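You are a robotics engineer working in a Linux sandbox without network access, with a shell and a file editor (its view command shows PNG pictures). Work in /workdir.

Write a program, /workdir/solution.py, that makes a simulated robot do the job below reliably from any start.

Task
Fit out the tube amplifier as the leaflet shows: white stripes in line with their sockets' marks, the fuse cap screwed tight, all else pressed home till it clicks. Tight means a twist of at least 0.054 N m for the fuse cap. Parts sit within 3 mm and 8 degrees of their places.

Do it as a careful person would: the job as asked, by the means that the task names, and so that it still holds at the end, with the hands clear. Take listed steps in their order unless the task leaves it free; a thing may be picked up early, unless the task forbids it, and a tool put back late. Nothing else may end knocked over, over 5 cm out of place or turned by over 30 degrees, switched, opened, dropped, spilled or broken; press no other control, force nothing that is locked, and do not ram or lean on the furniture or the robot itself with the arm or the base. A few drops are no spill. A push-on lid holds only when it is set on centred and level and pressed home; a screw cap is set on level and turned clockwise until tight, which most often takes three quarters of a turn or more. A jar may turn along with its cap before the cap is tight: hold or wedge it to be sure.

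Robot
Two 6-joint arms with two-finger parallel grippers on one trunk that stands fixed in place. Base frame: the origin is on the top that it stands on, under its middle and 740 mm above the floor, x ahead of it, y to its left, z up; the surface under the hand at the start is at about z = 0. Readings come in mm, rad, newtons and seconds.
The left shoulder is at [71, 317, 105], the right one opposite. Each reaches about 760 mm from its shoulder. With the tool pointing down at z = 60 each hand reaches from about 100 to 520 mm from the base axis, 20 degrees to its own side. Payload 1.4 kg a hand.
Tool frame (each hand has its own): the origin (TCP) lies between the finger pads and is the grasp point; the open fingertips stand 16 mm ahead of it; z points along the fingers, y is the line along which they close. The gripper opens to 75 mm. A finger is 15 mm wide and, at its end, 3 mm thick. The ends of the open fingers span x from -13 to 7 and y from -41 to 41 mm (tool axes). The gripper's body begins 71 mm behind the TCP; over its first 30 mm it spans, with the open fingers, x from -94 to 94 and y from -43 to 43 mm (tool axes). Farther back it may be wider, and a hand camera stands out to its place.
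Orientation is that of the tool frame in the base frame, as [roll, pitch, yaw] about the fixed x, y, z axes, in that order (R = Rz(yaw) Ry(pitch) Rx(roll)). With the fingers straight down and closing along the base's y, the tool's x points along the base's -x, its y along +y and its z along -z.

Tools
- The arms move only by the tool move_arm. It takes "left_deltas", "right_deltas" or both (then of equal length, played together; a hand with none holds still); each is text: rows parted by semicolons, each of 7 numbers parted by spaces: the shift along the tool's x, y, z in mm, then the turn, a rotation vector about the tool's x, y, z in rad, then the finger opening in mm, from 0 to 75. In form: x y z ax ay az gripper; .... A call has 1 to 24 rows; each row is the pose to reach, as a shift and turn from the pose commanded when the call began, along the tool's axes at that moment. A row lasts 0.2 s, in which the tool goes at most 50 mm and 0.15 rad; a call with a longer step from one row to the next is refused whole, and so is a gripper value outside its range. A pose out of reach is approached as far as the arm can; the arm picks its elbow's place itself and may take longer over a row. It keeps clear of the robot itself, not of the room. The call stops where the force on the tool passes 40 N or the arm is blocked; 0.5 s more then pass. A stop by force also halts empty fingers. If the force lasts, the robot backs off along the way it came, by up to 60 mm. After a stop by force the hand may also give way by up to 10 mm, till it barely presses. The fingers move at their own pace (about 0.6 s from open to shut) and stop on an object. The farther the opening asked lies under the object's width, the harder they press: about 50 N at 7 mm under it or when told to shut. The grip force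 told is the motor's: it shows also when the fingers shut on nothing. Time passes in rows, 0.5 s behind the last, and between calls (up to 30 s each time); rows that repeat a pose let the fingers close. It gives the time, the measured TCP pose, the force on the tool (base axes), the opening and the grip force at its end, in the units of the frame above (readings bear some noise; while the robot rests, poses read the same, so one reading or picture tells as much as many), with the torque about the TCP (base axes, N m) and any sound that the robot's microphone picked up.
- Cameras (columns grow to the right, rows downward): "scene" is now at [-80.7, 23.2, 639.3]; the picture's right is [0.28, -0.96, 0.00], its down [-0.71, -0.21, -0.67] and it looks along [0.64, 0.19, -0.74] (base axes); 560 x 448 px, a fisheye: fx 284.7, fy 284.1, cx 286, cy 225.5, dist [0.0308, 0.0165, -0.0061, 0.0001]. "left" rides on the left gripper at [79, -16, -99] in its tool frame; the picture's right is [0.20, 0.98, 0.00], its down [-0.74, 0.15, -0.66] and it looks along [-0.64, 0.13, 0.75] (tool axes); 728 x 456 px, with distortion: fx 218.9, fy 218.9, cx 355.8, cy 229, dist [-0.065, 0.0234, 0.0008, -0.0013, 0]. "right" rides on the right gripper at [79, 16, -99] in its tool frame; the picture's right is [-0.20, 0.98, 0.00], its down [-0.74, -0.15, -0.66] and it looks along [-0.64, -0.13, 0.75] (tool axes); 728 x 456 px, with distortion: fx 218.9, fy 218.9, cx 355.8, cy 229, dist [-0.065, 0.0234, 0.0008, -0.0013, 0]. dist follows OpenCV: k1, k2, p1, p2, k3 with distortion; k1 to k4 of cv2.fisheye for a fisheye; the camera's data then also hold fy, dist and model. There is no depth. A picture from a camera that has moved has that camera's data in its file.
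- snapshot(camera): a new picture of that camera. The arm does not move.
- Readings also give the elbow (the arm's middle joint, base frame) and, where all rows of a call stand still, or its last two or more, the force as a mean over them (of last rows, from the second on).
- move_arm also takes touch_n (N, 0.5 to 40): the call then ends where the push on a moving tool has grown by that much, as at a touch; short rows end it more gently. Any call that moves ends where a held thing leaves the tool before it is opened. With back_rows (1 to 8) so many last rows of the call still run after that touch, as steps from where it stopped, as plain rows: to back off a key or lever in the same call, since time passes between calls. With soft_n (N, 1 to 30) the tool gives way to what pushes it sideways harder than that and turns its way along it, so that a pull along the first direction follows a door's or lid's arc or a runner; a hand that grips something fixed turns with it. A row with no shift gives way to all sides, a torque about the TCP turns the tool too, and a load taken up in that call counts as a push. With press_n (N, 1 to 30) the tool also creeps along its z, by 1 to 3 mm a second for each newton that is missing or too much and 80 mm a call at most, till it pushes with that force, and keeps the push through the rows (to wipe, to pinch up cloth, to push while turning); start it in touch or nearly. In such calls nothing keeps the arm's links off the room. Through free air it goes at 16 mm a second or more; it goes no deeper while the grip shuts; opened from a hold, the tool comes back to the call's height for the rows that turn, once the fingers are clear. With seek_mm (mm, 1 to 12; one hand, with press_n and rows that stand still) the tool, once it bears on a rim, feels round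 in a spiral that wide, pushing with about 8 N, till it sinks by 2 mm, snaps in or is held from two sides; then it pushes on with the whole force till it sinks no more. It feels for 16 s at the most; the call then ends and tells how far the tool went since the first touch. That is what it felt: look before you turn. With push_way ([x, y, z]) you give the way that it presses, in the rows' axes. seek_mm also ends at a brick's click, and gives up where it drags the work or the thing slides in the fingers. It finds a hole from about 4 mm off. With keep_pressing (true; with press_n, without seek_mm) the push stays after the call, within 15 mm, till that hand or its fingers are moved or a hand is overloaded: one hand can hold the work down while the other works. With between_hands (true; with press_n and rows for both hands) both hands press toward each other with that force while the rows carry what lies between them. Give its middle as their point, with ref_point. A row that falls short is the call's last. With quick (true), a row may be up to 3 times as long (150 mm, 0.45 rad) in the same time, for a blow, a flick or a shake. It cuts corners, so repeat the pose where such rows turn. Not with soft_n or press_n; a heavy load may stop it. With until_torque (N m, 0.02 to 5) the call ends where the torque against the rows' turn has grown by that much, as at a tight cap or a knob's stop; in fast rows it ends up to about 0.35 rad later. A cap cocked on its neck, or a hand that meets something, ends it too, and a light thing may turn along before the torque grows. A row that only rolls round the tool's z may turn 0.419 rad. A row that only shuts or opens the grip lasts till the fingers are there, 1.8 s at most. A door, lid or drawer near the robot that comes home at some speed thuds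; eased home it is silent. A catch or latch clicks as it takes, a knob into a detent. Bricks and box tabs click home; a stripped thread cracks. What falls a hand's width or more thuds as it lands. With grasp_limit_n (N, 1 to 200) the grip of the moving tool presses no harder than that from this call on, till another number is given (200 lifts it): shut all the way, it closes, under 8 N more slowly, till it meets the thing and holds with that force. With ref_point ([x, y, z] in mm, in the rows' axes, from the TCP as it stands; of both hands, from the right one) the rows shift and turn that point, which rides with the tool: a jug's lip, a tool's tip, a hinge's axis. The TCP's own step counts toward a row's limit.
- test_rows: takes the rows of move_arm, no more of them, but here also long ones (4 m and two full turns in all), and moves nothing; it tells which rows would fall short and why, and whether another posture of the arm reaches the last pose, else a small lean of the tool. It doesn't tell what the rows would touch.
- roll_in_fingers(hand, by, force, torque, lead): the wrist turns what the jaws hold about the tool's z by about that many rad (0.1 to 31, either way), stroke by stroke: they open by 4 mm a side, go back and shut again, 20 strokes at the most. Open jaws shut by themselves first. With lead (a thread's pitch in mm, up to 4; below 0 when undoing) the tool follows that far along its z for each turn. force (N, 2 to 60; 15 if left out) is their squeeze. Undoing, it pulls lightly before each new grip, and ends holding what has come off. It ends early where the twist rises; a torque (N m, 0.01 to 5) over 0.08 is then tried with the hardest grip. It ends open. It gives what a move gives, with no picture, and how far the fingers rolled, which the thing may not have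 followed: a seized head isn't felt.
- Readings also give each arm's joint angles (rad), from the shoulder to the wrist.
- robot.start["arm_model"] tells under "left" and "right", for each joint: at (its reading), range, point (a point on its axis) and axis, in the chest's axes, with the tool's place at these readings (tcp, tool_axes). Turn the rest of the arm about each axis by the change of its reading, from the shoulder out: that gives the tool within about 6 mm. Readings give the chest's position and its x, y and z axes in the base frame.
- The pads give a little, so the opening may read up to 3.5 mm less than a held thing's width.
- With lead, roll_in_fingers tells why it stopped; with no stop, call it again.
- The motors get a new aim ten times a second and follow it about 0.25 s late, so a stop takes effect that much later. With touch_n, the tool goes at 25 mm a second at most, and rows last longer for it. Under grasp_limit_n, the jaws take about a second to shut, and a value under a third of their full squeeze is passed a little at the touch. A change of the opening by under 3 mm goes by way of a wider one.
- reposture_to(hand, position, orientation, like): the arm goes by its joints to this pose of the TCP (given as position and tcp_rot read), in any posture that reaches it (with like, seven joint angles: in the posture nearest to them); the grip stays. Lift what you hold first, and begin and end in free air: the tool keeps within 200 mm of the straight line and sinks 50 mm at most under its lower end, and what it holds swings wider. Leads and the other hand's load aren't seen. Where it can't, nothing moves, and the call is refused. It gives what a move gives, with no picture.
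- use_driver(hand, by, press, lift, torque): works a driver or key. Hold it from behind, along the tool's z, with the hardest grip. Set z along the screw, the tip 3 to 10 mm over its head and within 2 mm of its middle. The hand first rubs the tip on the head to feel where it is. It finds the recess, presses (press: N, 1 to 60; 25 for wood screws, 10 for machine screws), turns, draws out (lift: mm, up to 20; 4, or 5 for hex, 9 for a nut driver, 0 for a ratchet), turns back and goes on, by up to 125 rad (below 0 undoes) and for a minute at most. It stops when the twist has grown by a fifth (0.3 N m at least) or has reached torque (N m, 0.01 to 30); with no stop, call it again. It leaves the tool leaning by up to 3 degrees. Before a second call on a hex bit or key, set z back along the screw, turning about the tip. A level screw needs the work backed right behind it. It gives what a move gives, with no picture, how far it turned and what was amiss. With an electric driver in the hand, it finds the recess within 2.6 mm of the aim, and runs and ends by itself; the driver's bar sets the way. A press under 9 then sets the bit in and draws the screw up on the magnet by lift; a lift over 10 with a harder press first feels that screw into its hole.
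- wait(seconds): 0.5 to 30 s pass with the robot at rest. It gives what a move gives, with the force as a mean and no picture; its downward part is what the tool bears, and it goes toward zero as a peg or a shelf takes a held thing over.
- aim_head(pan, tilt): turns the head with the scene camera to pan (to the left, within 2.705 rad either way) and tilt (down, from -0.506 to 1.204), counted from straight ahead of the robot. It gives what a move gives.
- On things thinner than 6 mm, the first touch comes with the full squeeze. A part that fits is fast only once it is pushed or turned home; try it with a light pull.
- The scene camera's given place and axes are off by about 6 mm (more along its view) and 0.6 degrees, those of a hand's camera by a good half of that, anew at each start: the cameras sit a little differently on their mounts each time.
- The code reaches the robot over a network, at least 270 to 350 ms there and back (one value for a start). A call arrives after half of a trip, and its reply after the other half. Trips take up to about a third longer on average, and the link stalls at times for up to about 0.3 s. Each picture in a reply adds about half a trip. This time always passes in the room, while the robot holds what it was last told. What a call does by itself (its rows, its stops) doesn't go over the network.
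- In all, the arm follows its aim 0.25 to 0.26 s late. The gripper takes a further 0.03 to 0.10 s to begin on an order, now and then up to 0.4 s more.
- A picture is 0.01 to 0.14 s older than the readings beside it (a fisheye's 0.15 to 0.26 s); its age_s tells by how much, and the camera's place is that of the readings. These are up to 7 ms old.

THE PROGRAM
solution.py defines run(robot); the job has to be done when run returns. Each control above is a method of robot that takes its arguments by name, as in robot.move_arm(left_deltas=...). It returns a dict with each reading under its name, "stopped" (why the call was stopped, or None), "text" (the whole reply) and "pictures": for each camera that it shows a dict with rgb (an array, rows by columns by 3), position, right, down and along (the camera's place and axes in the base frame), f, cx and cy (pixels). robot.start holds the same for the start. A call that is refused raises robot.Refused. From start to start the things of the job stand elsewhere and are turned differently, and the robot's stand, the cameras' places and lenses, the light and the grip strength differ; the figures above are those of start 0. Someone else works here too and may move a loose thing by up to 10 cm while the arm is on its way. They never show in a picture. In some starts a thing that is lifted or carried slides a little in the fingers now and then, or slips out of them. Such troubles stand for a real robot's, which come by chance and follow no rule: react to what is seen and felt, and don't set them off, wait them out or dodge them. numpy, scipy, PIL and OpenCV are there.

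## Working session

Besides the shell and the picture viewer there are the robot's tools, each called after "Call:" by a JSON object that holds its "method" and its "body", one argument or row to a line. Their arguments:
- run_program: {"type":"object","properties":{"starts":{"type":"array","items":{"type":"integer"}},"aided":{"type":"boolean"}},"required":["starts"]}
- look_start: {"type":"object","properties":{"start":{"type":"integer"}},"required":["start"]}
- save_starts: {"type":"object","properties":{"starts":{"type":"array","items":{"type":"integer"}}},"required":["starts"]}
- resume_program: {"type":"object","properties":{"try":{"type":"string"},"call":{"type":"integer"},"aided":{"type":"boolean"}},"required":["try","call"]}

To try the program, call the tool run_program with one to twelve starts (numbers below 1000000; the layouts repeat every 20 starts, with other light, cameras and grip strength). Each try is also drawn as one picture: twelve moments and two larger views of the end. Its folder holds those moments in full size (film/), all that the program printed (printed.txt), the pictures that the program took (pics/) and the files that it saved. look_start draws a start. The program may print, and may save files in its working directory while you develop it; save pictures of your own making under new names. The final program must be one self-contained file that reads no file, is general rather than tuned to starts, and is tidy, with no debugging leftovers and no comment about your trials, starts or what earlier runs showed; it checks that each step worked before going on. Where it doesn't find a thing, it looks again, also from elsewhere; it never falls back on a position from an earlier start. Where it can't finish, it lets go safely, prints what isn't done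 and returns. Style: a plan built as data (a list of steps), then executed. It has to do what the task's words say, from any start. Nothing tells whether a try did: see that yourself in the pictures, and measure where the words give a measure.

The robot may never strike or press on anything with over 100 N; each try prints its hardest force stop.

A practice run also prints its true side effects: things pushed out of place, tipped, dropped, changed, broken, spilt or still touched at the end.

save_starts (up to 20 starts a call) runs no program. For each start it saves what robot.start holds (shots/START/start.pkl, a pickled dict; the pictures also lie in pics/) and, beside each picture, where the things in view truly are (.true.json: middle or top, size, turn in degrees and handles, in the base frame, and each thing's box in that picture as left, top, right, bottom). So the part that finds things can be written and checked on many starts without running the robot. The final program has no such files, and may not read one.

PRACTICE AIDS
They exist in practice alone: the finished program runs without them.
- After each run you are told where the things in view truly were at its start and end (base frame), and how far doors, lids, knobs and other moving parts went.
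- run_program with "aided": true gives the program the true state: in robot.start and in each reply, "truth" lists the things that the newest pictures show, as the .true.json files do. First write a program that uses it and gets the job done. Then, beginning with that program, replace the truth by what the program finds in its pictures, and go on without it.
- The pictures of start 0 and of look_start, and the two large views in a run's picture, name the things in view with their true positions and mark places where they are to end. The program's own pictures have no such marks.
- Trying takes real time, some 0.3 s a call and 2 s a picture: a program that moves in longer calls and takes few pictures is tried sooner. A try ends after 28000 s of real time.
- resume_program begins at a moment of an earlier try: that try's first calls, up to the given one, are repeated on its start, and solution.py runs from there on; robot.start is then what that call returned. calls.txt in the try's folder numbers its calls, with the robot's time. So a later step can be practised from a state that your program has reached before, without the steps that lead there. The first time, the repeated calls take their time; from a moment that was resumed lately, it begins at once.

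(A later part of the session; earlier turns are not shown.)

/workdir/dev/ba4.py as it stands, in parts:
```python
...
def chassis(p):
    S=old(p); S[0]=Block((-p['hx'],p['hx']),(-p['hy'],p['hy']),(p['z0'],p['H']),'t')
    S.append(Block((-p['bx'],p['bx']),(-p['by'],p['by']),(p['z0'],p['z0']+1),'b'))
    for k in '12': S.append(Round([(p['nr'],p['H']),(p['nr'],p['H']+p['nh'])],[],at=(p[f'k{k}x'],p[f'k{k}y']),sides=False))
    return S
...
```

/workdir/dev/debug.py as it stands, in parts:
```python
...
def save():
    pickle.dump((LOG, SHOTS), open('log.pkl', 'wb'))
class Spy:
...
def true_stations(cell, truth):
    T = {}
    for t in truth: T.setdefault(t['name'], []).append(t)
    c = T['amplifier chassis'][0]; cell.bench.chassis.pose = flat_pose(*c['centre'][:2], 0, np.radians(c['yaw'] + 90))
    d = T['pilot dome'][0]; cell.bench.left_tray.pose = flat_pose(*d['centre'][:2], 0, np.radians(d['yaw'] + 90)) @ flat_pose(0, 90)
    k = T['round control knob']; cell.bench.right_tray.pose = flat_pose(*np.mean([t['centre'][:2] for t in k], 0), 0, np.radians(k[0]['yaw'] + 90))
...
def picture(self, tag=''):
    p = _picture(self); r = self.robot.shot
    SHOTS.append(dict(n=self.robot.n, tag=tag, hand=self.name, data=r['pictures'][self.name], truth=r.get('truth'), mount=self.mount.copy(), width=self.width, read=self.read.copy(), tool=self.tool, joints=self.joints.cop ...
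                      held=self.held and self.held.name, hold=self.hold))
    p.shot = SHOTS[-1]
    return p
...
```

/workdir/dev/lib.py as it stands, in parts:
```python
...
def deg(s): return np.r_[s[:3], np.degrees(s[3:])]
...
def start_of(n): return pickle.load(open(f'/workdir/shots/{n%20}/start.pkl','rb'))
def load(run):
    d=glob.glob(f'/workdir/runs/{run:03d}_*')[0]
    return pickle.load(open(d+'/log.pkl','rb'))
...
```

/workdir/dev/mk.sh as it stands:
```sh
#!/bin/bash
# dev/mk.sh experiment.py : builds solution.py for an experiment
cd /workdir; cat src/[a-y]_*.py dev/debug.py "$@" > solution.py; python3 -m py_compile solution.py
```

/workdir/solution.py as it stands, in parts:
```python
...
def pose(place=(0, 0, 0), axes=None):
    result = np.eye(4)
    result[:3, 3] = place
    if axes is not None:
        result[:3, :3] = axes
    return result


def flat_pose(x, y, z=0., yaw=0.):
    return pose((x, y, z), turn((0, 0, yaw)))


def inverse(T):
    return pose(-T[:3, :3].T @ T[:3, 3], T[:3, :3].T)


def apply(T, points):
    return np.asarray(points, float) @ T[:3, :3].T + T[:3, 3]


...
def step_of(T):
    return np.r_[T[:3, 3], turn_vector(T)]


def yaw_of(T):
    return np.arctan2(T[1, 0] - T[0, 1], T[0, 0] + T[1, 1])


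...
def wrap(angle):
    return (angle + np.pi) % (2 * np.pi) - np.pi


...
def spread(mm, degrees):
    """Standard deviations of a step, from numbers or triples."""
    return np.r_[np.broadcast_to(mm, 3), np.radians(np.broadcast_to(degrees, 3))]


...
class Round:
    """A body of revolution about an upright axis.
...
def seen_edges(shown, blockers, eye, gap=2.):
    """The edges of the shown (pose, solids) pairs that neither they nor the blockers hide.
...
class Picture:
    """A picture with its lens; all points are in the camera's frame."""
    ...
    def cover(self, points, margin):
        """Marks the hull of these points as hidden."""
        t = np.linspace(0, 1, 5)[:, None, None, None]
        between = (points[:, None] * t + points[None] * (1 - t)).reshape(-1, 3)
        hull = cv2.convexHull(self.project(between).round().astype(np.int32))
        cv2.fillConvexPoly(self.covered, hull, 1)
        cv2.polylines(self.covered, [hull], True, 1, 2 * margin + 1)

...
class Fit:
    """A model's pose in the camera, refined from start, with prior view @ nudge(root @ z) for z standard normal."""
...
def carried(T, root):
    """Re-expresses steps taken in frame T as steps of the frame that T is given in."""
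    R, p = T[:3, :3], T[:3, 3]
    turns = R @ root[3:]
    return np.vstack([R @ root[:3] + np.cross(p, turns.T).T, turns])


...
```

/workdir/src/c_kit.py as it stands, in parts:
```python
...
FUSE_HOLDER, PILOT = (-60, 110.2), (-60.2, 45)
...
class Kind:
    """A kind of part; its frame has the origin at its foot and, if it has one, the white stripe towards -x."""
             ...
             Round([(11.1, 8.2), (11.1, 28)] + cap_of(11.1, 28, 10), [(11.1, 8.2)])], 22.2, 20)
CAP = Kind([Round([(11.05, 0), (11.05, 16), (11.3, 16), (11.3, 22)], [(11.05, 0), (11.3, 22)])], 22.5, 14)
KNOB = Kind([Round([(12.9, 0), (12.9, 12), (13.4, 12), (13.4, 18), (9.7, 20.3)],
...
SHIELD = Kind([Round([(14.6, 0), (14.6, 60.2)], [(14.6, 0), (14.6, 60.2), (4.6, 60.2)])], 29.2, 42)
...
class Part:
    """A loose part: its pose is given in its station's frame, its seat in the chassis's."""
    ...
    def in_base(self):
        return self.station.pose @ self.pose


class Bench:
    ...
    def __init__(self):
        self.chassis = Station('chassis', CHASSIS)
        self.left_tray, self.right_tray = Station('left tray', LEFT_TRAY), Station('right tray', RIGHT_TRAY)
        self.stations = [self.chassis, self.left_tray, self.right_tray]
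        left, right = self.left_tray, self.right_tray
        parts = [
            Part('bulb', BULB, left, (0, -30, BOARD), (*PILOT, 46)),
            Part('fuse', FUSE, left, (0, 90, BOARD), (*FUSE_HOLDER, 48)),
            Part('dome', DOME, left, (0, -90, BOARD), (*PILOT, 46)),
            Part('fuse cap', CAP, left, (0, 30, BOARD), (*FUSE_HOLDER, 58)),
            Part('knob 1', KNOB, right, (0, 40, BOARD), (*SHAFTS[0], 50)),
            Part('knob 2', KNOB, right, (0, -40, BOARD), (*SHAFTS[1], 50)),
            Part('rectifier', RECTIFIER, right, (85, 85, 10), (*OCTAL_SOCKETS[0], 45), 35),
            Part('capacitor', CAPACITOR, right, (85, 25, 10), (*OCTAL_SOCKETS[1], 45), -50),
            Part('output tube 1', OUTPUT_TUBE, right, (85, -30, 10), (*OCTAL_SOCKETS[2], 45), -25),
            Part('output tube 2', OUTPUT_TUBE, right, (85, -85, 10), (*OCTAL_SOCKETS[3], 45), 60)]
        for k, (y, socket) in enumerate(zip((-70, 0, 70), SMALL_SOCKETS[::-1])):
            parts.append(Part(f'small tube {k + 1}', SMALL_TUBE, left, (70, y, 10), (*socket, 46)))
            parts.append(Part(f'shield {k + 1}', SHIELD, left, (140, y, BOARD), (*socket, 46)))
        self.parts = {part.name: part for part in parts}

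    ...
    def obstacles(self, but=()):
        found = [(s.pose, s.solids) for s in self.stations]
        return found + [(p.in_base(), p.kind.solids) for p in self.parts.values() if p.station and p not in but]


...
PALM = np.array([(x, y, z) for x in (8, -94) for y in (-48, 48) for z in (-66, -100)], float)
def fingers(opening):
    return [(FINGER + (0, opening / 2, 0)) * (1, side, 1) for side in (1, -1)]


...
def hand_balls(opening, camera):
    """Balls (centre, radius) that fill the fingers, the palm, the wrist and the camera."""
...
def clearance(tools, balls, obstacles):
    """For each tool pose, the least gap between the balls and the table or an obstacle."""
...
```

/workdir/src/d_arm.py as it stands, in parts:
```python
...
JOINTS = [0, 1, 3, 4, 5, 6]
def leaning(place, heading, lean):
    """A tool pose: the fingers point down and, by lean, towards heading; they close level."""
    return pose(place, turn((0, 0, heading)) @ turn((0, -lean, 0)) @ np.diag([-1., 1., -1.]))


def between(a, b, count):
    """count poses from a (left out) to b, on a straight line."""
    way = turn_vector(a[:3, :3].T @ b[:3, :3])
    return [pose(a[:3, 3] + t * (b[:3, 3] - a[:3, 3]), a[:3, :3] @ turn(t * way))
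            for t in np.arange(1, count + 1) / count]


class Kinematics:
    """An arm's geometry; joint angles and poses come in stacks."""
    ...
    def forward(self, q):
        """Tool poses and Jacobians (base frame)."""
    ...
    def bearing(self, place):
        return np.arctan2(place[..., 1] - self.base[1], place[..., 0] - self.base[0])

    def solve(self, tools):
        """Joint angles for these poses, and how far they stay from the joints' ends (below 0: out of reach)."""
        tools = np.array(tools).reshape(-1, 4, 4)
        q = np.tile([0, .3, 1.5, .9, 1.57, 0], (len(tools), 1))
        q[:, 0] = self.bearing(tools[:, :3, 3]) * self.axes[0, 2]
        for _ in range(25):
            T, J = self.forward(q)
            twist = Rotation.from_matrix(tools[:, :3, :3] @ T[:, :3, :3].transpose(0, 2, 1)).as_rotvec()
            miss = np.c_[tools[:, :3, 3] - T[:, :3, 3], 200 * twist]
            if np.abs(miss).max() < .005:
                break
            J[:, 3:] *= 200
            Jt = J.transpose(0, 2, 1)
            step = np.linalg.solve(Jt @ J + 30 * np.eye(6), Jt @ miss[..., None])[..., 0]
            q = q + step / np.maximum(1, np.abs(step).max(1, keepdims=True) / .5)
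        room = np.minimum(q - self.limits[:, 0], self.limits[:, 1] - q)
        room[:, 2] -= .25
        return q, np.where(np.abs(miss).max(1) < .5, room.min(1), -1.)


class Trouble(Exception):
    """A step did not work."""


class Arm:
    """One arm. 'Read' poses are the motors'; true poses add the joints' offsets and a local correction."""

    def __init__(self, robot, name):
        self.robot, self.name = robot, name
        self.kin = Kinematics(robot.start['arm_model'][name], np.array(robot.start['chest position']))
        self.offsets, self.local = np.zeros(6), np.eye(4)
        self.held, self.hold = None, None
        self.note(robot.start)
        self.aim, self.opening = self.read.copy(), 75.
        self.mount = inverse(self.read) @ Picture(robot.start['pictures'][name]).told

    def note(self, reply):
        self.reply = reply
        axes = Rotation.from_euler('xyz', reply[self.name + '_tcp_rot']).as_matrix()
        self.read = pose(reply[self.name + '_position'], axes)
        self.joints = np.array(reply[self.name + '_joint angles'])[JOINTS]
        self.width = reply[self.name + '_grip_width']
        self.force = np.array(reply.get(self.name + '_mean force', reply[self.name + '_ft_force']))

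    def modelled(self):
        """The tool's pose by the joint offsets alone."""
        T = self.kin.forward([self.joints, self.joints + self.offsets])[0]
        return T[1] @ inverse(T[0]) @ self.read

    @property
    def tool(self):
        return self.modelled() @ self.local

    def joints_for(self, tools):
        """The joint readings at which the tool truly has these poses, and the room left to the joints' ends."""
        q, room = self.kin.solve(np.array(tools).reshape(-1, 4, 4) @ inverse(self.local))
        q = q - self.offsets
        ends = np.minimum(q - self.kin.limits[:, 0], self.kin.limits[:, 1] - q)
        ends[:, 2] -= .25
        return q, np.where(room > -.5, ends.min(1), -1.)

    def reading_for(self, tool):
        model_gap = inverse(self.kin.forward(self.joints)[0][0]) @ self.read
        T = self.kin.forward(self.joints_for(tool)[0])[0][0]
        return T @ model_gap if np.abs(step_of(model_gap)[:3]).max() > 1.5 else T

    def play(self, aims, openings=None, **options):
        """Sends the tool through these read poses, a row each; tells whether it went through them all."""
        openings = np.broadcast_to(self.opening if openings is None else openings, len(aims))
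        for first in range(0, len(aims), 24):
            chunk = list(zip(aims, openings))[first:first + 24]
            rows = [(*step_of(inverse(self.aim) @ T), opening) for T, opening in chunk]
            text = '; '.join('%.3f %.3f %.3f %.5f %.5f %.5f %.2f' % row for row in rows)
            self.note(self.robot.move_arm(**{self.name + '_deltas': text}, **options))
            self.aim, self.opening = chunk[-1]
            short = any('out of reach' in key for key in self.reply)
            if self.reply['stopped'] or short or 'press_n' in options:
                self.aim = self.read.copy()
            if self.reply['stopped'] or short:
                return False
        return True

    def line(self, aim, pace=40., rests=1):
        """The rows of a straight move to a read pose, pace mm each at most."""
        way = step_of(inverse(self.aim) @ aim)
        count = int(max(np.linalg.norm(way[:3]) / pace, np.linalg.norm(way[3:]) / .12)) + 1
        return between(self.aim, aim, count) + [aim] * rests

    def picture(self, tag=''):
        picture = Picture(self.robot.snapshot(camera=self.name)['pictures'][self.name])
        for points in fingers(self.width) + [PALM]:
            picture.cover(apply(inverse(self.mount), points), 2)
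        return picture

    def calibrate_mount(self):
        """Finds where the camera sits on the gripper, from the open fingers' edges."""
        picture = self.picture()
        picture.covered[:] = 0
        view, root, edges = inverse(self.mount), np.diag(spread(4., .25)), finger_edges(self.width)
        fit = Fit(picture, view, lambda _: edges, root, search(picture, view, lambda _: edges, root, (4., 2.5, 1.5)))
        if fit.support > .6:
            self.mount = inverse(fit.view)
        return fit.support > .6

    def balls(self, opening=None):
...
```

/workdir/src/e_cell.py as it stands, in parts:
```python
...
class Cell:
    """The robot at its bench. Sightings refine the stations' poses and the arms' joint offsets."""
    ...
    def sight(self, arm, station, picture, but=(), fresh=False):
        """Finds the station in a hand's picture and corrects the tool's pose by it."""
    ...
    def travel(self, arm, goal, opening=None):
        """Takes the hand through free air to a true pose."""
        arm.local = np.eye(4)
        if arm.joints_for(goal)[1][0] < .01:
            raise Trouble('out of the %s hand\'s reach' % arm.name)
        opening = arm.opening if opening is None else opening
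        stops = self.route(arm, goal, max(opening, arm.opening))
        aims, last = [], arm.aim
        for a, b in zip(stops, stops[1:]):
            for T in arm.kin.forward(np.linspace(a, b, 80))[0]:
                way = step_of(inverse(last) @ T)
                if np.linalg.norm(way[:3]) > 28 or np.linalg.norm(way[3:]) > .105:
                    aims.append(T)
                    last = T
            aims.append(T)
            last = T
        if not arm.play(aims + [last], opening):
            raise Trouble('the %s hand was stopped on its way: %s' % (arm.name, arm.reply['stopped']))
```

```bash
cd /workdir; python3 - <<'EOF'
s=open('src/d_arm.py').read()
i=s.index('class Arm:')
s=s[:i]+'''class Arm:
    """One arm. Its true pose is that of the joints' readings plus their offsets, with a local correction."""

    def __init__(self, robot, name):
        self.robot, self.name = robot, name
        self.kin = Kinematics(robot.start['arm_model'][name], np.array(robot.start['chest position']))
        self.offsets, self.local = np.zeros(6), np.eye(4)
        self.held, self.hold, self.sounds = None, None, []
        self.note(robot.start)
        self.aim, self.opening = self.joints.copy(), 75.
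        self.mount = inverse(self.read) @ Picture(robot.start['pictures'][name]).told

    def note(self, reply):
        self.reply = reply
        axes = Rotation.from_euler('xyz', reply[self.name + '_tcp_rot']).as_matrix()
        self.read = pose(reply[self.name + '_position'], axes)
        self.joints = self.kin.solve(self.read, np.array(reply[self.name + '_joint angles'])[JOINTS])[0][0]
        self.width = reply[self.name + '_grip_width']
        self.force = np.array(reply.get(self.name + '_mean force', reply[self.name + '_ft_force']))
        self.sounds += [line for line in reply.get('text', '').splitlines() if line.startswith('heard')]

    def modelled(self):
        """The tool's pose by the joint offsets alone."""
        return self.kin.forward(self.joints + self.offsets)[0][0]

    @property
    def tool(self):
        return self.modelled() @ self.local

    def joints_for(self, tools):
        """The joint readings at which the tool truly has these poses, and the room left to the joints' ends."""
        q, reached = self.kin.solve(np.array(tools).reshape(-1, 4, 4) @ inverse(self.local))
        return q - self.offsets, np.where(reached, self.kin.room(q - self.offsets), -1.)

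    def play(self, aims, openings=None, **options):
        """Sends the joints through these aims, a row each; tells whether they went through them all."""
        openings = np.broadcast_to(self.opening if openings is None else openings, len(aims))
        for first in range(0, len(aims), 24):
            chunk = slice(first, first + 24)
            poses = self.kin.forward([self.aim, *aims[chunk]])[0]
            rows = [(*step_of(inverse(poses[0]) @ T), opening) for T, opening in zip(poses[1:], openings[chunk])]
            text = '; '.join('%.3f %.3f %.3f %.5f %.5f %.5f %.2f' % row for row in rows)
            self.note(self.robot.move_arm(**{self.name + '_deltas': text}, **options))
            self.aim, self.opening = np.array(aims[chunk][-1]), openings[chunk][-1]
            ended = self.reply['stopped'] or any('out of reach' in key for key in self.reply)
            if ended or 'press_n' in options:
                self.aim = self.joints.copy()
            if ended:
                return False
        return True

    def line(self, goal, pace, start=None):
        """Joint angles along a straight line to a true pose, pace mm apart at most."""
        start = self.tool if start is None else start
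        way = step_of(inverse(start) @ goal)
        count = int(max(np.linalg.norm(way[:3]) / pace, np.linalg.norm(way[3:]) / .1)) + 1
        q, room = self.joints_for(between(start, goal, count))
        if room.min() < 0:
            raise Trouble('out of the %s hand\\'s reach' % self.name)
        return list(q)

    def shift(self, goal, pace=8., opening=None, **options):
        """Goes straight to a true pose, allowing for the present lag behind the aim."""
        lag = self.aim - self.joints
        return self.play([q + lag for q in self.line(goal, pace)], opening, **options)

    def picture(self):
        picture = Picture(self.robot.snapshot(camera=self.name)['pictures'][self.name])
        for points in fingers(self.width) + [PALM]:
            picture.cover(apply(inverse(self.mount), points), 2)
        return picture

'''+s[s.index('    def calibrate_mount'):]
a=s.index('    def solve(self, tools):'); b=s.index('class Trouble')
s=s[:a]+'''    def solve(self, tools, near=None):
        """Joint angles for these poses, and whether they reach them."""
        tools = np.array(tools).reshape(-1, 4, 4)
        q = np.tile([0, .3, 1.5, .9, 1.57, 0] if near is None else near, (len(tools), 1))
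        if near is None:
            q[:, 0] = self.bearing(tools[:, :3, 3]) * self.axes[0, 2]
        for _ in range(25):
            T, J = self.forward(q)
            twist = Rotation.from_matrix(tools[:, :3, :3] @ T[:, :3, :3].transpose(0, 2, 1)).as_rotvec()
            miss = np.c_[tools[:, :3, 3] - T[:, :3, 3], 200 * twist]
            if np.abs(miss).max() < .005:
                break
            J[:, 3:] *= 200
            Jt = J.transpose(0, 2, 1)
            step = np.linalg.solve(Jt @ J + 30 * np.eye(6), Jt @ miss[..., None])[..., 0]
            q = q + step / np.maximum(1, np.abs(step).max(1, keepdims=True) / .5)
        return q, np.abs(miss).max(1) < .5

    def room(self, q):
        """How far the joints stay from their ends, and the elbow from being straight."""
        return (np.minimum(q - self.limits[:, 0], self.limits[:, 1] - q) - (0, 0, .25, 0, 0, 0)).min(1)


'''+s[b:]
open('src/d_arm.py','w').write(s)
s=open('src/e_cell.py').read()
a=s.index("        aims, last = [], arm.aim"); b=s.index("            raise Trouble('the %s hand was stopped")
s=s[:a]+'''        aims, last = [], arm.kin.forward(arm.aim)[0][0]
        for a, b in zip(stops, stops[1:]):
            angles = np.linspace(a, b, 80)
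            for q, T in zip(angles, arm.kin.forward(angles)[0]):
                way = step_of(inverse(last) @ T)
                if np.linalg.norm(way[:3]) > 28 or np.linalg.norm(way[3:]) > .105 or q is angles[-1]:
                    aims.append(q)
                    last = T
            aims.append(b)
            last = T
        if not arm.play(aims, opening):
'''+s[b:]
s=s.replace(" or q is angles[-1]","")
open('src/e_cell.py','w').write(s)
s=open('src/c_kit.py').read()
s=s.replace("(*FUSE_HOLDER, 48)","(*FUSE_HOLDER, 46)").replace("(*socket, 46)))\n            parts.append(Part(f'shield","(*socket, 47)))\n            parts.append(Part(f'shield")
s=s.replace("Kind([Round([(11.05, 0), (11.05, 16), (11.3, 16), (11.3, 22)], [(11.05, 0), (11.3, 22)])], 22.5, 14)","Kind([Round([(11.05, 0), (11.05, 16), (11.3, 16), (11.3, 22)], [(11.05, 0), (11.3, 22)])], 22.5, 14)")
open('src/c_kit.py','w').write(s)
EOF
cat > dev/exp.py <<'EOF'
PAD = np.array([-.5, 0, 8.])
def grip_pose(part_pose, kind, heading, lean):
    T = leaning((0, 0, 0), heading, lean)
    T[:3, 3] = apply(part_pose, (0, 0, kind.grip_at)) - T[:3, :3] @ PAD
    return T
def up(T, h): return pose((0, 0, h)) @ T
def scores(cell, arm, part, at, heads, lean, rise):
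    b = arm.kin.bearing(at[:3, 3])
    G = np.array([grip_pose(at, part.kind, h, lean) for h in heads])
    room = np.minimum(arm.joints_for(G)[1], arm.joints_for([up(T, rise) for T in G])[1])
    gap = clearance(G, hand_balls(part.kind.width + 14, arm.mount[:3, 3]), cell.bench.obstacles([part]))
    return np.minimum(gap, 12) - 4 * np.abs(wrap(heads - b)) - 100 * (room < .05), gap, room
def plan(cell, arm, part, leans, keyed=False):
    seat = cell.bench.chassis.pose @ part.seat; out = []
    heads = np.radians(np.arange(-100, 141, 10)); d = wrap(yaw_of(seat) - yaw_of(part.in_base())) if keyed else 0
    for lean in np.radians(leans):
        a = scores(cell, arm, part, part.in_base(), heads, lean, 40); b = scores(cell, arm, part, seat, heads + d, lean, 40 + (45 if part.kind is SHIELD else 0))
        i, j = (np.argmax(a[0] + b[0]),) * 2 if keyed else (np.argmax(a[0]), np.argmax(b[0]))
        out.append((a[0][i] + b[0][j] - 6 * lean, lean, heads[i], heads[j] + d, a[1][i], a[2][i], b[1][j], b[2][j]))
    o = max(out, key=lambda o: o[0]); print(part.name, 'score %.1f' % o[0], 'lean, headings', np.degrees(o[1:4]).round(), 'gap, room', np.array(o[4:]))
    return o[1:4]
def settle(arm, goal, tol=.4, tries=4, pace=8.):
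    for k in range(tries):
        e = goal[:3, 3] - arm.tool[:3, 3]
        if k and np.hypot(*e[:2]) < tol and abs(e[2]) < 1: break
        arm.shift(goal, pace)
    print('   settle', k, goal[:3, 3] - arm.tool[:3, 3])
def look(cell, arm, station, tag, but=(), fresh=False):
    p = arm.picture(); before = arm.tool
    f = cell.sight(arm, station, p, but, fresh)
    p.shot.update(view=f.view, station=station.name, tag=tag, tool=arm.tool, stations=[s.pose for s in cell.bench.stations])
    print('   look', cell.robot.n, tag, 'support %.2f n %d' % (f.support, f.count), deg(step_of(inverse(before) @ arm.tool)))
    return p
def fit_hold(arm, pic, use=False):
    ed = lambda v: seen_edges([(np.eye(4), arm.held.kind.solids)], [], inverse(v)[:3, 3], 1.)
    at = inverse(arm.hold) @ pose(PAD)
    root = carried(at, np.diag(spread((1.5, .5, 1.), (1., 3., .01))))
    f = Fit(pic, inverse(arm.mount) @ arm.hold, ed, root)
    new = arm.mount @ f.view
    print('   hold support %.2f n %d' % (f.support, f.count), 'step', deg(step_of(inverse(arm.hold) @ new)))
    pic.shot.update(hold_fit=new)
    if use and f.support > .4: arm.hold = new
def pick(cell, arm, part, heading, lean, force=20):
    st = part.station; kind = part.kind
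    G = lambda: grip_pose(part.in_base(), kind, heading, lean)
    clear = kind.height - kind.grip_at + 9 + 15
    cell.travel(arm, up(G(), clear), min(75, kind.width + 18))
    look(cell, arm, st, part.name + ' hover', fresh=True)
    settle(arm, up(G(), clear - 5), .8, 2)
    arm.shift(up(G(), 6)); look(cell, arm, st, part.name + ' near')
    settle(arm, G(), .6, 3)
    arm.play([arm.aim] * 6, 0, grasp_limit_n=force); print('   width', arm.width, arm.reply[arm.name + '_grip_force'], arm.force)
    look(cell, arm, st, part.name + ' shut', but=[part])
    hold = inverse(arm.tool) @ part.in_base(); c = apply(hold, (0, 0, kind.grip_at)); print('   off centre', c - PAD)
    arm.hold = pose((0, -c[1], 0)) @ hold; arm.held = part; part.station = None
    arm.shift(up(arm.tool, 30), 6); print('   width', arm.width, arm.force)
    fit_hold(arm, look(cell, arm, st, part.name + ' lifted'))
def tool_for(arm, place, heading):
    way = yaw_of(leaning((0, 0, 0), heading, 0)[:3, :3] @ np.eye(3)) 
    y = arm.hold[1, :3]
    return flat_pose(*place, heading + np.pi / 2 - np.arctan2(y[1], y[0])) @ inverse(arm.hold)
def foot(cell, arm, part):
    T = inverse(part.seat) @ inverse(cell.bench.chassis.pose) @ arm.tool @ arm.hold
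    return np.r_[T[:3, 3], np.degrees(T[:2, 2]), np.degrees(yaw_of(T))]
def bring(cell, arm, part, heading, rim, off=(0, 0), yaw=None):
    C = cell.bench.chassis
    def S(h):
        place = apply(C.pose, (part.seat[0, 3] + off[0], part.seat[1, 3] + off[1], rim + h))
        return tool_for(arm, place, heading) if yaw is None else flat_pose(*place, yaw_of(C.pose) + yaw) @ inverse(arm.hold)
    cell.travel(arm, S(20))
    fit_hold(arm, look(cell, arm, C, part.name + ' over', fresh=True))
    settle(arm, S(7), .5, 2); look(cell, arm, C, part.name + ' near')
    settle(arm, S(3)); look(cell, arm, C, part.name + ' ready'); print('   foot', foot(cell, arm, part))
    return S
def sink(cell, arm, part, depths):
    """Plain rows straight down, logging the lag."""
    top, lag, last = arm.tool, arm.aim - arm.joints, 0; home = arm.aim.copy()
    for d in depths:
        n = len(arm.sounds)
        arm.play([q + lag for q in arm.line(up(top, -d), 3., up(top, -last))] + [arm.joints_for(up(top, -d))[0][0] + lag] * 2); last = d
        J = arm.kin.forward(arm.joints)[1][0]; tau = J.T @ np.r_[arm.force / 1000, arm.reply[arm.name + '_torque']]
        print('   sink', d, 'foot', foot(cell, arm, part), 'F', arm.force, 'lag', np.round(1000 * (arm.aim - arm.joints)), 'tau', tau)
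        if len(arm.sounds) > n or np.linalg.norm(arm.force) > 25 or arm.reply['stopped']: break
def release(cell, arm, part):
    C = cell.bench.chassis
    arm.play(list(np.linspace(arm.aim, arm.joints, 5)[1:])); print('   eased', foot(cell, arm, part), arm.force)
    z = foot(cell, arm, part)[2]
    arm.play([arm.aim] * 3, part.kind.width + 12)
    part.station, part.pose = C, part.seat @ pose((0, 0, z)); arm.held = None
    arm.shift(up(arm.tool, part.kind.height - part.kind.grip_at + 25), 10)
    p = look(cell, arm, C, part.name + ' left', but=[part])
    tr = p.shot['truth'] or []
    print('   truth', [(t['name'], t['centre'], t['foot_top_z'], t['yaw'], t['tilt']) for t in tr if np.hypot(*(np.array(t['centre'][:2]) - part.in_base()[:2, 3])) < 16], part.in_base()[:3, 3])
def begin(robot):
    robot = Spy(robot); cell = Cell(robot); true_stations(cell, robot.start['truth'])
    for arm, p in ((cell.left, (190, 340, 130)), (cell.right, (200, -100, 150))):
        cell.travel(arm, leaning(p, arm.kin.bearing(np.array(p)), .15), 75)
        print('mount', arm.calibrate_mount(), arm.mount[:3, 3])
    cell.travel(cell.right, leaning((190, -250, 160), .3, .2))
    return cell
EOF
sed -i 's/def picture(self, tag=.*/def picture(self):/; s/tag=tag, hand/hand/' dev/debug.py
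cat > dev/e5.py <<'EOF'
def run(robot):
    try:
        cell = begin(robot); B = cell.bench; L = cell.left; R = cell.right
        cell.travel(L, leaning((170, 420, 130), 1., .15))
        for name, rim, keyed in [('knob 1', 61.3, 0), ('capacitor', 57, 1), ('output tube 1', 57, 1)]:
            part = B.parts[name]
            lean, h0, h1 = plan(cell, R, part, range(10, 70, 5), keyed)
            pick(cell, R, part, h0, lean, 30)
            bring(cell, R, part, h1, rim, yaw=0 if keyed else None)
            sink(cell, R, part, [8, 16, 24, 32, 40, 50, 60])
            fit_hold(R, look(cell, R, B.chassis, name + ' in')); print('   foot', foot(cell, R, part))
            release(cell, R, part)
    finally:
        save()
EOF
dev/mk.sh dev/exp.py dev/e5.py
cat > dev/t3.py <<'EOF'
exec(open('dev/lib.py').read())
src=open('solution.py').read(); exec(src)
class R: pass
for n in range(0,20,3):
    st=start_of(n); r=R(); r.start=st; cell=Cell(r)
    tr=json.load(open(sorted(glob.glob(f'shots/{n}/pics/*scene*.true.json'))[0])); tr=tr if isinstance(tr,list) else tr['things']
    try: true_stations(cell,tr)
    except Exception as e: print('no truth',n); continue
    print('start',n)
    for name in ['knob 1','knob 2','rectifier','capacitor','output tube 1','output tube 2']:
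        plan(cell,cell.right,cell.bench.parts[name],range(10,70,5),not name.startswith('knob'))
EOF
time python3 dev/t3.py
```

```text
start 0
knob 1 score 9.7 lean, headings [15. 30. 60.] gap, room [3.91 0.47 7.91 0.18]
knob 2 score 9.0 lean, headings [20. 10. 60.] gap, room [3.65 0.29 7.65 0.53]
rectifier score 10.9 lean, headings [40. 60. 33.] gap, room [ 7.16  0.61 16.89  0.14]
capacitor score 8.3 lean, headings [ 60. -20.  38.] gap, room [ 6.13  0.24 12.99  0.98]
output tube 1 score 11.8 lean, headings [ 30.  70. 103.] gap, room [10.61  0.39 39.25  0.21]
output tube 2 score 14.7 lean, headings [15. 80. 28.] gap, room [16.28  0.22 25.7   0.12]
start 3
knob 1 score 9.0 lean, headings [20. 30. 60.] gap, room [3.65 0.38 7.65 0.19]
knob 2 score 8.7 lean, headings [20. 10. 50.] gap, room [3.65 0.31 7.65 0.42]
rectifier score 5.5 lean, headings [50. 80. 57.] gap, room [ 2.49  0.62 18.48  0.39]
capacitor score 9.3 lean, headings [ 60. -10.  52.] gap, room [ 5.66  0.17 14.58  1.13]
output tube 1 score 4.6 lean, headings [ 55. -10.  27.] gap, room [ 1.48  0.17 29.26  1.07]
output tube 2 score 14.5 lean, headings [25. 80. 32.] gap, room [16.92  0.22 29.22  0.25]
start 6
knob 1 score 8.9 lean, headings [20. 10. 60.] gap, room [3.65 0.28 7.65 0.31]
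knob 2 score 9.1 lean, headings [ 20. -10.  60.] gap, room [3.65 0.27 7.65 0.5 ]
rectifier score 8.8 lean, headings [45. 70. 33.] gap, room [ 6.7   0.59 17.62  0.41]
capacitor score 8.3 lean, headings [ 55. -20.  28.] gap, room [ 5.38  0.16 22.31  1.13]
output tube 1 score 11.5 lean, headings [ 30.  80. 103.] gap, room [14.96  0.16 41.82  0.08]
output tube 2 score 13.2 lean, headings [15. 90. 28.] gap, room [14.85  0.12 23.98  0.07]
start 9
knob 1 score 8.9 lean, headings [20. 40. 70.] gap, room [3.65 0.29 7.65 0.24]
knob 2 score 8.7 lean, headings [20. 20. 70.] gap, room [3.65 0.18 7.65 0.48]
rectifier score 10.2 lean, headings [45. 70. 24.] gap, room [ 7.91  0.45 17.93  0.38]
capacitor score 5.5 lean, headings [ 60. -20.  19.] gap, room [ 6.03  0.23 11.27  0.85]
output tube 1 score 15.6 lean, headings [25. 70. 84.] gap, room [13.05  0.38 38.93  0.23]
output tube 2 score 13.0 lean, headings [15. 90. 19.] gap, room [13.43  0.18 23.48  0.07]
start 12
knob 1 score 8.7 lean, headings [20. 20. 60.] gap, room [3.65 0.36 7.65 0.33]
knob 2 score 9.0 lean, headings [20.  0. 60.] gap, room [3.65 0.32 7.65 0.49]
rectifier score 10.8 lean, headings [45. 80. 50.] gap, room [ 7.91  0.67 17.93  0.4 ]
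capacitor score 8.4 lean, headings [ 60. -10.  45.] gap, room [ 6.03  0.14 11.09  1.1 ]
output tube 1 score 4.9 lean, headings [ 35.  80. 110.] gap, room [ 5.49  0.27 37.53  0.11]
output tube 2 score 13.9 lean, headings [20. 90. 35.] gap, room [18.01  0.14 26.52  0.2 ]
start 15
knob 1 score 8.7 lean, headings [20. 30. 70.] gap, room [3.65 0.37 7.65 0.27]
knob 2 score 8.6 lean, headings [20. 10. 60.] gap, room [3.65 0.31 7.65 0.48]
rectifier score 6.7 lean, headings [50. 80. 40.] gap, room [ 4.88  0.63 18.3   0.67]
capacitor score 8.6 lean, headings [ 60. -10.  35.] gap, room [ 6.13  0.16 13.19  1.09]
output tube 1 score 11.5 lean, headings [ 30.  80. 100.] gap, room [10.61  0.3  39.25  0.18]
output tube 2 score 13.6 lean, headings [ 15. 100.  35.] gap, room [11.97  0.13 23.    0.06]
start 18
knob 1 score 8.0 lean, headings [25. 40. 70.] gap, room [3.45 0.21 7.45 0.39]
knob 2 score 8.9 lean, headings [20. 20. 70.] gap, room [3.65 0.17 7.65 0.44]
rectifier score 6.7 lean, headings [50. 70. 23.] gap, room [ 4.93  0.36 18.3   0.5 ]
capacitor score 6.3 lean, headings [ 60. -20.  18.] gap, room [ 6.13  0.23 13.23  0.84]
output tube 1 score 15.7 lean, headings [25. 70. 83.] gap, room [14.41  0.37 39.77  0.09]
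output tube 2 score 12.5 lean, headings [20. 90. 18.] gap, room [15.26  0.15 23.27  0.14]
real	0m18.095s
user	0m17.615s
sys	0m0.157s
```

```bash
cd /workdir; sed -i "s/\[('knob 1', 61.3, 0), ('capacitor', 57, 1), ('output tube 1', 57, 1)\]/[('knob 1', 61.3, 0), ('rectifier', 57, 1), ('capacitor', 57, 1), ('output tube 1', 57, 1)]/" dev/e5.py; dev/mk.sh dev/exp.py dev/e5.py
```

```text
(no output)
```

Call:
{"method": "run_program", "body": {
  "starts": [7],
  "aided": true
}}

```text
start 7: the program crashed; ended at 194 s after 132 calls; force stops 0; side effects: none; picture: runs/007_start7/film.png
truly, at the start (base frame, mm): amplifier chassis middle [331.0, 179.0, 54.0], turned -86.0 degrees; glass fuse middle [250.0, 583.0, 24.0], turned -89.0 degrees; fuse cap middle [251.0, 523.0, 20.0], turned -89.0 degrees; pilot dome middle [252.0, 403.0, 27.0], turned -89.0 degrees; round control knob middle [253.0, -204.0, 18.0], turned -94.0 degrees; round control knob middle [248.0, -284.0, 18.0], turned -94.0 degrees; small tube middle [320.0, 564.0, 38.0], turned -89.0 degrees; small tube middle [321.0, 494.0, 38.0], turned -89.0 degrees; small tube middle [322.0, 424.0, 38.0], turned -89.0 degrees; tube shield middle [390.0, 564.0, 38.0], turned -89.0 degrees; tube shield middle [391.0, 494.0, 38.0], turned -89.0 degrees; tube shield middle [392.0, 424.0, 38.0], turned -89.0 degrees; rectifier tube middle [341.0, -165.0, 54.0], turned -59.0 degrees; can capacitor middle [337.0, -225.0, 54.0], turned -144.0 degrees; output tube middle [333.0, -280.0, 64.0], turned -119.0 degrees; output tube middle [329.0, -334.0, 64.0], turned -34.0 degrees
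truly, at the end (base frame, mm): amplifier chassis middle [331.0, 179.0, 54.0], turned -86.0 degrees; glass fuse middle [250.0, 583.0, 24.0], turned -89.0 degrees; fuse cap middle [251.0, 523.0, 20.0], turned -89.0 degrees; pilot dome middle [252.0, 403.0, 27.0], turned -89.0 degrees; round control knob middle [272.0, 155.0, 59.0], turned -64.0 degrees; small tube middle [321.0, 494.0, 38.0], turned -89.0 degrees; small tube middle [322.0, 424.0, 38.0], turned -89.0 degrees; tube shield middle [390.0, 564.0, 38.0], turned -89.0 degrees; tube shield middle [391.0, 494.0, 38.0], turned -89.0 degrees; tube shield middle [392.0, 424.0, 38.0], turned -89.0 degrees; can capacitor middle [397.0, 151.0, 94.0], turned -93.0 degrees; output tube middle [330.0, 134.0, 101.0], turned -87.0 degrees; output tube middle [329.0, -334.0, 64.0], turned -34.0 degrees; amplifier parts board middle [351.0, 494.0, 10.0], turned -89.0 degrees; amplifier leaflet middle [620.0, -61.0, 133.0], turned -94.0 degrees; amplifier parts board middle [335.0, -250.0, 11.0], turned -94.0 degrees
61 n 457 [-1.1  -0.31  1.09  0.35  0.11  0.34]
   settle 2 [ 0.4   0.8  -0.56]
   width 37.4 26.5 [ 0.14 -0.2   0.25]
   look 114 output tube 1 shut support 0.57 n 390 [-0.27  0.73 -0.29  0.06  0.08 -0.07]
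   off centre [ 1.66 -0.38  1.07]
   width 37.4 [-0.2 -1.9 -2.1]
   look 116 output tube 1 lifted support 0.61 n 320 [ 0.53  0.69 -1.19  0.35 -0.07 -0.05]
   hold support 0.74 n 153 step [ 1.16 -0.05  0.24 -0.17 -1.58  0.25]
   look 118 output tube 1 over support 0.60 n 866 [ 1.33  0.8  -0.46  0.03  0.18 -0.29]
   hold support 0.66 n 153 step [ 0.8  -1.14 -0.09 -1.   -0.77 -1.24]
   settle 1 [-0.73  0.56  0.82]
   look 121 output tube 1 near support 0.59 n 896 [ 1.01 -0.13  0.52  0.02 -0.02 -0.11]
   settle 3 [-0.25  0.74 -0.09]
   look 126 output tube 1 ready support 0.60 n 883 [-1.16 -0.11 -0.07 -0.08 -0.08 -0.03]
   foot [ 0.9  -1.33 16.1  -0.11  0.27 -0.06]
   sink 8 foot [ 0.48 -0.01  9.6  -0.13  0.2  -0.02] F [0.16 1.16 0.91] lag [  1.   2.   4. -10.   5.   7.] tau [ 0.26 -0.36 -0.41 -0.22 -0.    0.01]
   sink 16 foot [ 0.25  0.32  2.53 -0.18  0.04 -0.02] F [0.16 2.63 2.53] lag [ 0.  5.  1. -8.  5.  6.] tau [ 0.72 -1.09 -1.12 -0.55 -0.02  0.03]
   [129 move_arm] None | heard: snap
   sink 24 foot [ 0.68  0.21  0.91 -0.47 -0.11  0.01] F [-0.8  1.5  3. ] lag [ -0.  10.  15. -21.   2.   8.] tau [ 0.71 -1.26 -0.94 -0.21 -0.02 -0.01]
   look 130 output tube 1 in support 0.59 n 880 [-0.35 -0.27  0.27  0.02  0.06  0.  ]
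   hold support 0.66 n 153 step [-2.11 -0.34 -0.12 -0.39  1.43 -0.93]
   foot [ 0.97 -0.13  1.04 -0.41 -0.12 -0.  ]
   eased [ 0.5   0.51  1.44 -0.41 -0.12  0.11] [-0.2 -1.8 -1.6]
Traceback (most recent call last):
  File "solution.py", line 1000, in run
    release(cell, R, part)
    ~~~~~~~^^^^^^^^^^^^^^^
  File "solution.py", line 978, in release
    arm.shift(up(arm.tool, part.kind.height - part.kind.grip_at + 25), 10)
    ~~~~~~~~~^^^^^^^^^^^^^^^^^^^^^^^^^^^^^^^^^^^^^^^^^^^^^^^^^^^^^^^^^^^^^
  File "solution.py", line 707, in shift
    return self.play([q + lag for q in self.line(goal, pace)], opening, **options)
                                       ~~~~~~~~~^^^^^^^^^^^^
  File "solution.py", line 701, in line
    raise Trouble('out of the %s hand\'s reach' % self.name)
<run_path>.Trouble: out of the right hand's reach
```

```bash
cd /workdir; cut -c1-200 runs/007_start7/printed.txt | head -105
```

```text
mount True [ 73.9  -19.17 -99.56]
mount True [  79.93   16.16 -100.19]
knob 1 score 8.6 lean, headings [20. 30. 60.] gap, room [3.65 0.32 7.65 0.28]
   look 8 knob 1 hover support 0.70 n 784 [-5.59 -6.52 -0.7   2.24 -2.   -4.73]
   settle 1 [ 0.73 -0.24  0.28]
   look 11 knob 1 near support 0.65 n 738 [ 0.58 -0.15  0.59 -0.14 -0.06 -0.39]
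   settle 2 [ 0.48 -0.22  0.24]
   width 25.7 25.5 [-0.13  0.03  1.04]
   look 15 knob 1 shut support 0.63 n 601 [-0.46 -0.2  -0.55 -0.06 -0.04  0.11]
   off centre [0.33 0.55 0.29]
   width 25.7 [-0.5  0.4 -1.4]
   look 17 knob 1 lifted support 0.69 n 642 [-0.13  0.71  0.16 -0.04  0.16  0.01]
   hold support 0.78 n 131 step [-0.07 -0.09  0.72  1.03 -2.09 -0.09]
   look 19 knob 1 over support 0.73 n 797 [ 0.62  4.49 10.26  0.43  0.82 -0.98]
   hold support 0.64 n 123 step [-0.15  0.13  0.44  0.3  -0.26  0.05]
   settle 1 [ 0.26 -0.34  1.6 ]
   look 22 knob 1 near support 0.74 n 788 [ 0.16  1.02 -0.12  0.01 -0.07 -0.08]
   settle 3 [-0.41  0.61 -0.44]
   look 27 knob 1 ready support 0.73 n 819 [ 0.19 -0.51  0.19 -0.04  0.01  0.14]
   foot [ 0.74 -1.   14.5  -0.01  0.01 22.77]
   sink 8 foot [-0.38  0.07  6.18  0.11 -0.02 22.86] F [1.05 1.88 1.05] lag [ -2.  -5.   6. -10.   1.  -0.] tau [-0.06 -0.55 -0.76 -0.56 -0.02  0.01]
   sink 16 foot [ 0.42 -0.1  -0.31  0.11 -0.02 22.81] F [1.16 4.29 4.02] lag [ -1.  -7.  15. -18.   1.   0.] tau [ 0.38 -2.   -2.07 -1.16 -0.15  0.09]
   [30 move_arm] None | heard: snap
   sink 24 foot [ 0.04 -0.06 -1.68 -0.2  -0.5  22.83] F [2.12 4.18 4.23] lag [ -2.   7.  15. -22.   0.  -0.] tau [-0.02 -1.96 -2.09 -1.11 -0.07  0.03]
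   look 31 knob 1 in support 0.73 n 749 [-0.27 -0.03 -0.58 -0.15  0.07 -0.02]
   hold support 0.69 n 125 step [ 0.37  0.14 -0.06  0.07 -0.69 -0.11]
   foot [ 0.02 -0.03 -1.05 -0.05 -0.52 22.9 ]
   eased [-0.57  0.32 -0.75 -0.05 -0.53 22.9 ] [-0.9 -2.  -0.8]
   look 35 knob 1 left support 0.74 n 882 [ 0.25 -0.28  0.51  0.26 -0.13 -0.01]
   truth [('round control knob', [272.0, 155.0, 59.0], [49.0, 69.0], -64.0, 0)] [277.61 154.87  49.25]
rectifier score 9.8 lean, headings [45. 70. 43.] gap, room [ 6.66  0.56 17.61  0.25]
   look 37 rectifier hover support 0.61 n 245 [-2.02 -0.07 -0.75  0.3  -0.94 -1.  ]
   settle 1 [ 0.37 -1.27 -0.51]
   look 41 rectifier near support 0.59 n 302 [-0.41 -0.61 -0.42 -0.11 -0.34 -0.02]
   settle 1 [0.05 0.07 0.11]
   width 27.9 25.8 [-0.38  0.24  0.39]
   look 44 rectifier shut support 0.59 n 251 [ 0.07 -0.63  0.05  0.26  0.16  0.19]
   off centre [-0.64  1.38  0.21]
   width 27.9 [-0.9 -0.1 -3.7]
   look 46 rectifier lifted support 0.59 n 261 [ 1.26  0.16 -0.45  0.13 -0.08  0.11]
   hold support 0.54 n 153 step [ 0.98  1.36 -0.53  1.45 -1.21  0.4 ]
   look 48 rectifier over support 0.73 n 585 [ 1.61  0.21  0.46  0.1   0.5  -0.6 ]
   hold support 0.75 n 153 step [ 1.24  1.39 -0.66  1.62 -1.99  0.07]
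   settle 1 [ 0.25 -0.72 -0.78]
   look 51 rectifier near support 0.72 n 615 [ 0.74  0.22  0.59  0.07 -0.03 -0.13]
   settle 3 [-0.36 -0.33  2.4 ]
   look 56 rectifier ready support 0.72 n 633 [-0.1   2.   -1.2  -0.2  -0.01 -0.09]
   foot [-1.64  1.48 13.52  0.13 -0.06  0.3 ]
   sink 8 foot [ 0.51  7.   13.57 -0.63 -1.11  0.37] F [2.54 4.21 2.7 ] lag [-3. -5. 21.  1. -7.  1.] tau [ 0.06 -1.44 -1.76 -1.32 -0.    0.08]
   sink 16 foot [ 2.71  9.59 13.36 -1.27 -2.16  0.42] F [2.26 4.38 3.72] lag [-1.  7. 17. 15. -4.  2.] tau [ 0.3  -2.   -2.16 -1.43 -0.07  0.07]
   sink 24 foot [ 4.9  13.41 13.15 -1.94 -3.17  0.39] F [2.54 4.3  5.03] lag [-2. 12. 26. 21. -5.  0.] tau [ 0.13 -2.78 -2.71 -1.62 -0.01  0.06]
   sink 32 foot [ 7.71 16.1  10.96 -2.6  -4.08  0.37] F [1.11 2.59 2.33] lag [-1. 21. 21. 38. -5.  2.] tau [ 0.28 -1.37 -1.43 -0.92 -0.04  0.04]
   sink 40 foot [ 8.47 17.33  3.24 -2.6  -4.08  0.37] F [1.58 3.42 4.97] lag [-1. 14. 33. 32. -5.  1.] tau [ 0.33 -2.85 -2.58 -1.4  -0.08  0.09]
   sink 50 foot [10.42 21.38  3.14 -3.54 -5.44  0.38] F [1.06 1.43 5.09] lag [-2. 33. 21. 54. -6.  1.] tau [-0.06 -2.93 -2.3  -1.03  0.05  0.02]
   sink 60 foot [13.41 25.53  3.13 -4.4  -6.71  0.35] F [1.15 2.63 6.38] lag [-2. 45. 21. 69. -6.  1.] tau [ 0.3  -3.71 -3.06 -1.46 -0.06  0.08]
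   look 64 rectifier in support 0.66 n 481 [-1.65 -1.18 -0.19 -0.14 -0.37  0.27]
   hold support 0.63 n 153 step [-0.52  0.31  0.11  0.54 -0.51  0.11]
   foot [14.98 25.6   4.61 -4.51 -7.15  0.27]
   eased [15.84 26.85  6.65 -4.71 -7.53  0.12] [-1.3 -3.2 -1.7]
   look 68 rectifier left support 0.76 n 175 [ 1.73 -0.37  0.49  0.15  0.21 -0.14]
   truth [] [389.42 212.62  51.65]
capacitor score 10.8 lean, headings [ 50. -50.   8.] gap, room [11.82  0.43 11.91  0.49]
   look 70 capacitor hover support 0.62 n 591 [-0.93  0.31 -0.08 -0.1  -0.01  1.02]
   settle 1 [0.99 1.41 0.86]
   look 74 capacitor near support 0.59 n 628 [-0.67 -0.54  0.46 -0.08  0.28  0.05]
   settle 2 [-0.19 -0.04  0.67]
   width 34.4 25.6 [0.18 0.21 0.32]
   look 79 capacitor shut support 0.61 n 480 [-0.64  0.5   0.01  0.11 -0.1  -0.02]
   off centre [ 0.7  -0.93 -0.22]
   width 34.4 [ 2.4  1.3 -1.1]
   look 81 capacitor lifted support 0.65 n 454 [ 0.74  0.42 -0.89 -0.16 -0.02 -0.03]
   hold support 0.73 n 208 step [-3.15 -0.41  1.08 -0.45  2.71 -0.36]
   look 83 capacitor over support 0.59 n 640 [ 1.62  0.68  0.05  0.11  0.27 -0.51]
   hold support 0.79 n 207 step [-2.66 -0.08  1.11 -0.22  2.18 -0.12]
   settle 1 [0.98 0.27 1.23]
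   look 86 capacitor near support 0.58 n 653 [ 0.58  0.57 -0.68 -0.15 -0.06 -0.08]
   settle 3 [-0.15 -0.47 -1.18]
   look 91 capacitor ready support 0.59 n 637 [-0.7  -0.72  0.65  0.07 -0.05  0.08]
   foot [ 1.46  0.03 16.33 -0.26 -0.2  -0.01]
   sink 8 foot [ 1.94 -0.44 10.3  -0.44 -0.42 -0.16] F [1.39 2.58 1.24] lag [ -2.   4. -15.  -0.   8.  -1.] tau [ 0.2  -0.68 -1.03 -0.79 -0.05  0.18]
   sink 16 foot [ 1.93 -0.19 10.08 -0.69 -0.78 -0.02] F [0.86 4.48 4.01] lag [ -2.  13.  -3. -12.   9.   2.] tau [ 1.09 -1.96 -2.13 -1.21 -0.2   0.19]
   sink 24 foot [ 2.06 -0.13  9.54 -1.28 -1.08 -0.15] F [-0.8   0.7   4.19] lag [ -5.  24.   1. -18.   1.   1.] tau [ 0.59 -2.09 -1.42 -0.36  0.02  0.02]
   sink 32 foot [ 5.87  0.42  9.2  -2.4  -1.43 -0.44] F [-0.76  1.7   6.2 ] lag [ -5.  31.   7. -13. -13.   6.] tau [ 0.92 -3.1  -2.27 -0.72  0.03  0.03]
   sink 40 foot [ 8.45  0.53  8.72 -3.31 -1.41 -0.59] F [-1.71 -1.3   6.16] lag [ -6.  36.  19. -18. -26.  12.] tau [ 0.35 -3.08 -1.64 -0.07  0.33 -0.16]
   sink 50 foot [13.48  0.97  4.41 -4.46 -1.93 -1.13] F [-1.77 -2.72  5.7 ] lag [ -4.  44.  14.  -1. -40.  15.] tau [-0.12 -2.86 -1.24  0.19  0.46 -0.21]
   sink 60 foot [20.05  2.55  1.96 -5.71 -2.84 -1.89] F [-0.38 -1.57  6.85] lag [ -0.  51.  17.  15. -53.  14.] tau [-0.33 -3.46 -1.99 -0.28  0.58 -0.21]
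   look 99 capacitor in support 0.54 n 583 [-2.92 -1.96  0.15  0.06 -0.3   0.22]
   hold support 0.43 n 364 step [-22.67  -1.28   4.68  -1.23  17.91   0.14]
   foot [22.2   0.68  4.28 -6.   -2.99 -2.07]
   eased [24.46 -0.8   6.73 -6.44 -3.08 -2.49] [2.8 4.  0.3]
   look 103 capacitor left support 0.59 n 245 [ 1.64  1.1   0.52  0.08  0.33 -0.1 ]
   truth [('can capacitor', [396.0, 151.0, 94.0], [48.0, 141.0], -93.0, 14)] [393.9  152.83  51.73]
output tube 1 score 6.0 lean, headings [ 55. -40.  -8.] gap, room [ 7.37  0.34 25.2   0.18]
   look 105 output tube 1 hover support 0.69 n 261 [-0.    0.47 -0.76 -0.59 -0.04  0.5 ]
   settle 1 [0.47 0.69 0.34]
   look 109 output tube 1 near support 0.61 n 457 [-1.1  -0.31  1.09  0.35  0.11  0.34]
   settle 2 [ 0.4   0.8  -0.56]
   width 37.4 26.5 [ 0.14 -0.2   0.25]
   look 114 output tube 1 shut support 0.57 n 390 [-0.27  0.73 -0.29  0.06  0.08 -0.07]
   off centre [ 1.66 -0.38  1.07]
   width 37.4 [-0.2 -1.9 -2.1]
   look 116 output tube 1 lifted support 0.61 n 320 [ 0.53  0.69 -1.19  0.35 -0.07 -0.05]
   hold support 0.74 n 153 step [ 1.16 -0.05  0.24 -0.17 -1.58  0.25]
   look 118 output tube 1 over support 0.60 n 866 [ 1.33  0.8  -0.46  0.03  0.18 -0.29]
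   hold support 0.66 n 153 step [ 0.8  -1.14 -0.09 -1.   -0.77 -1.24]
```

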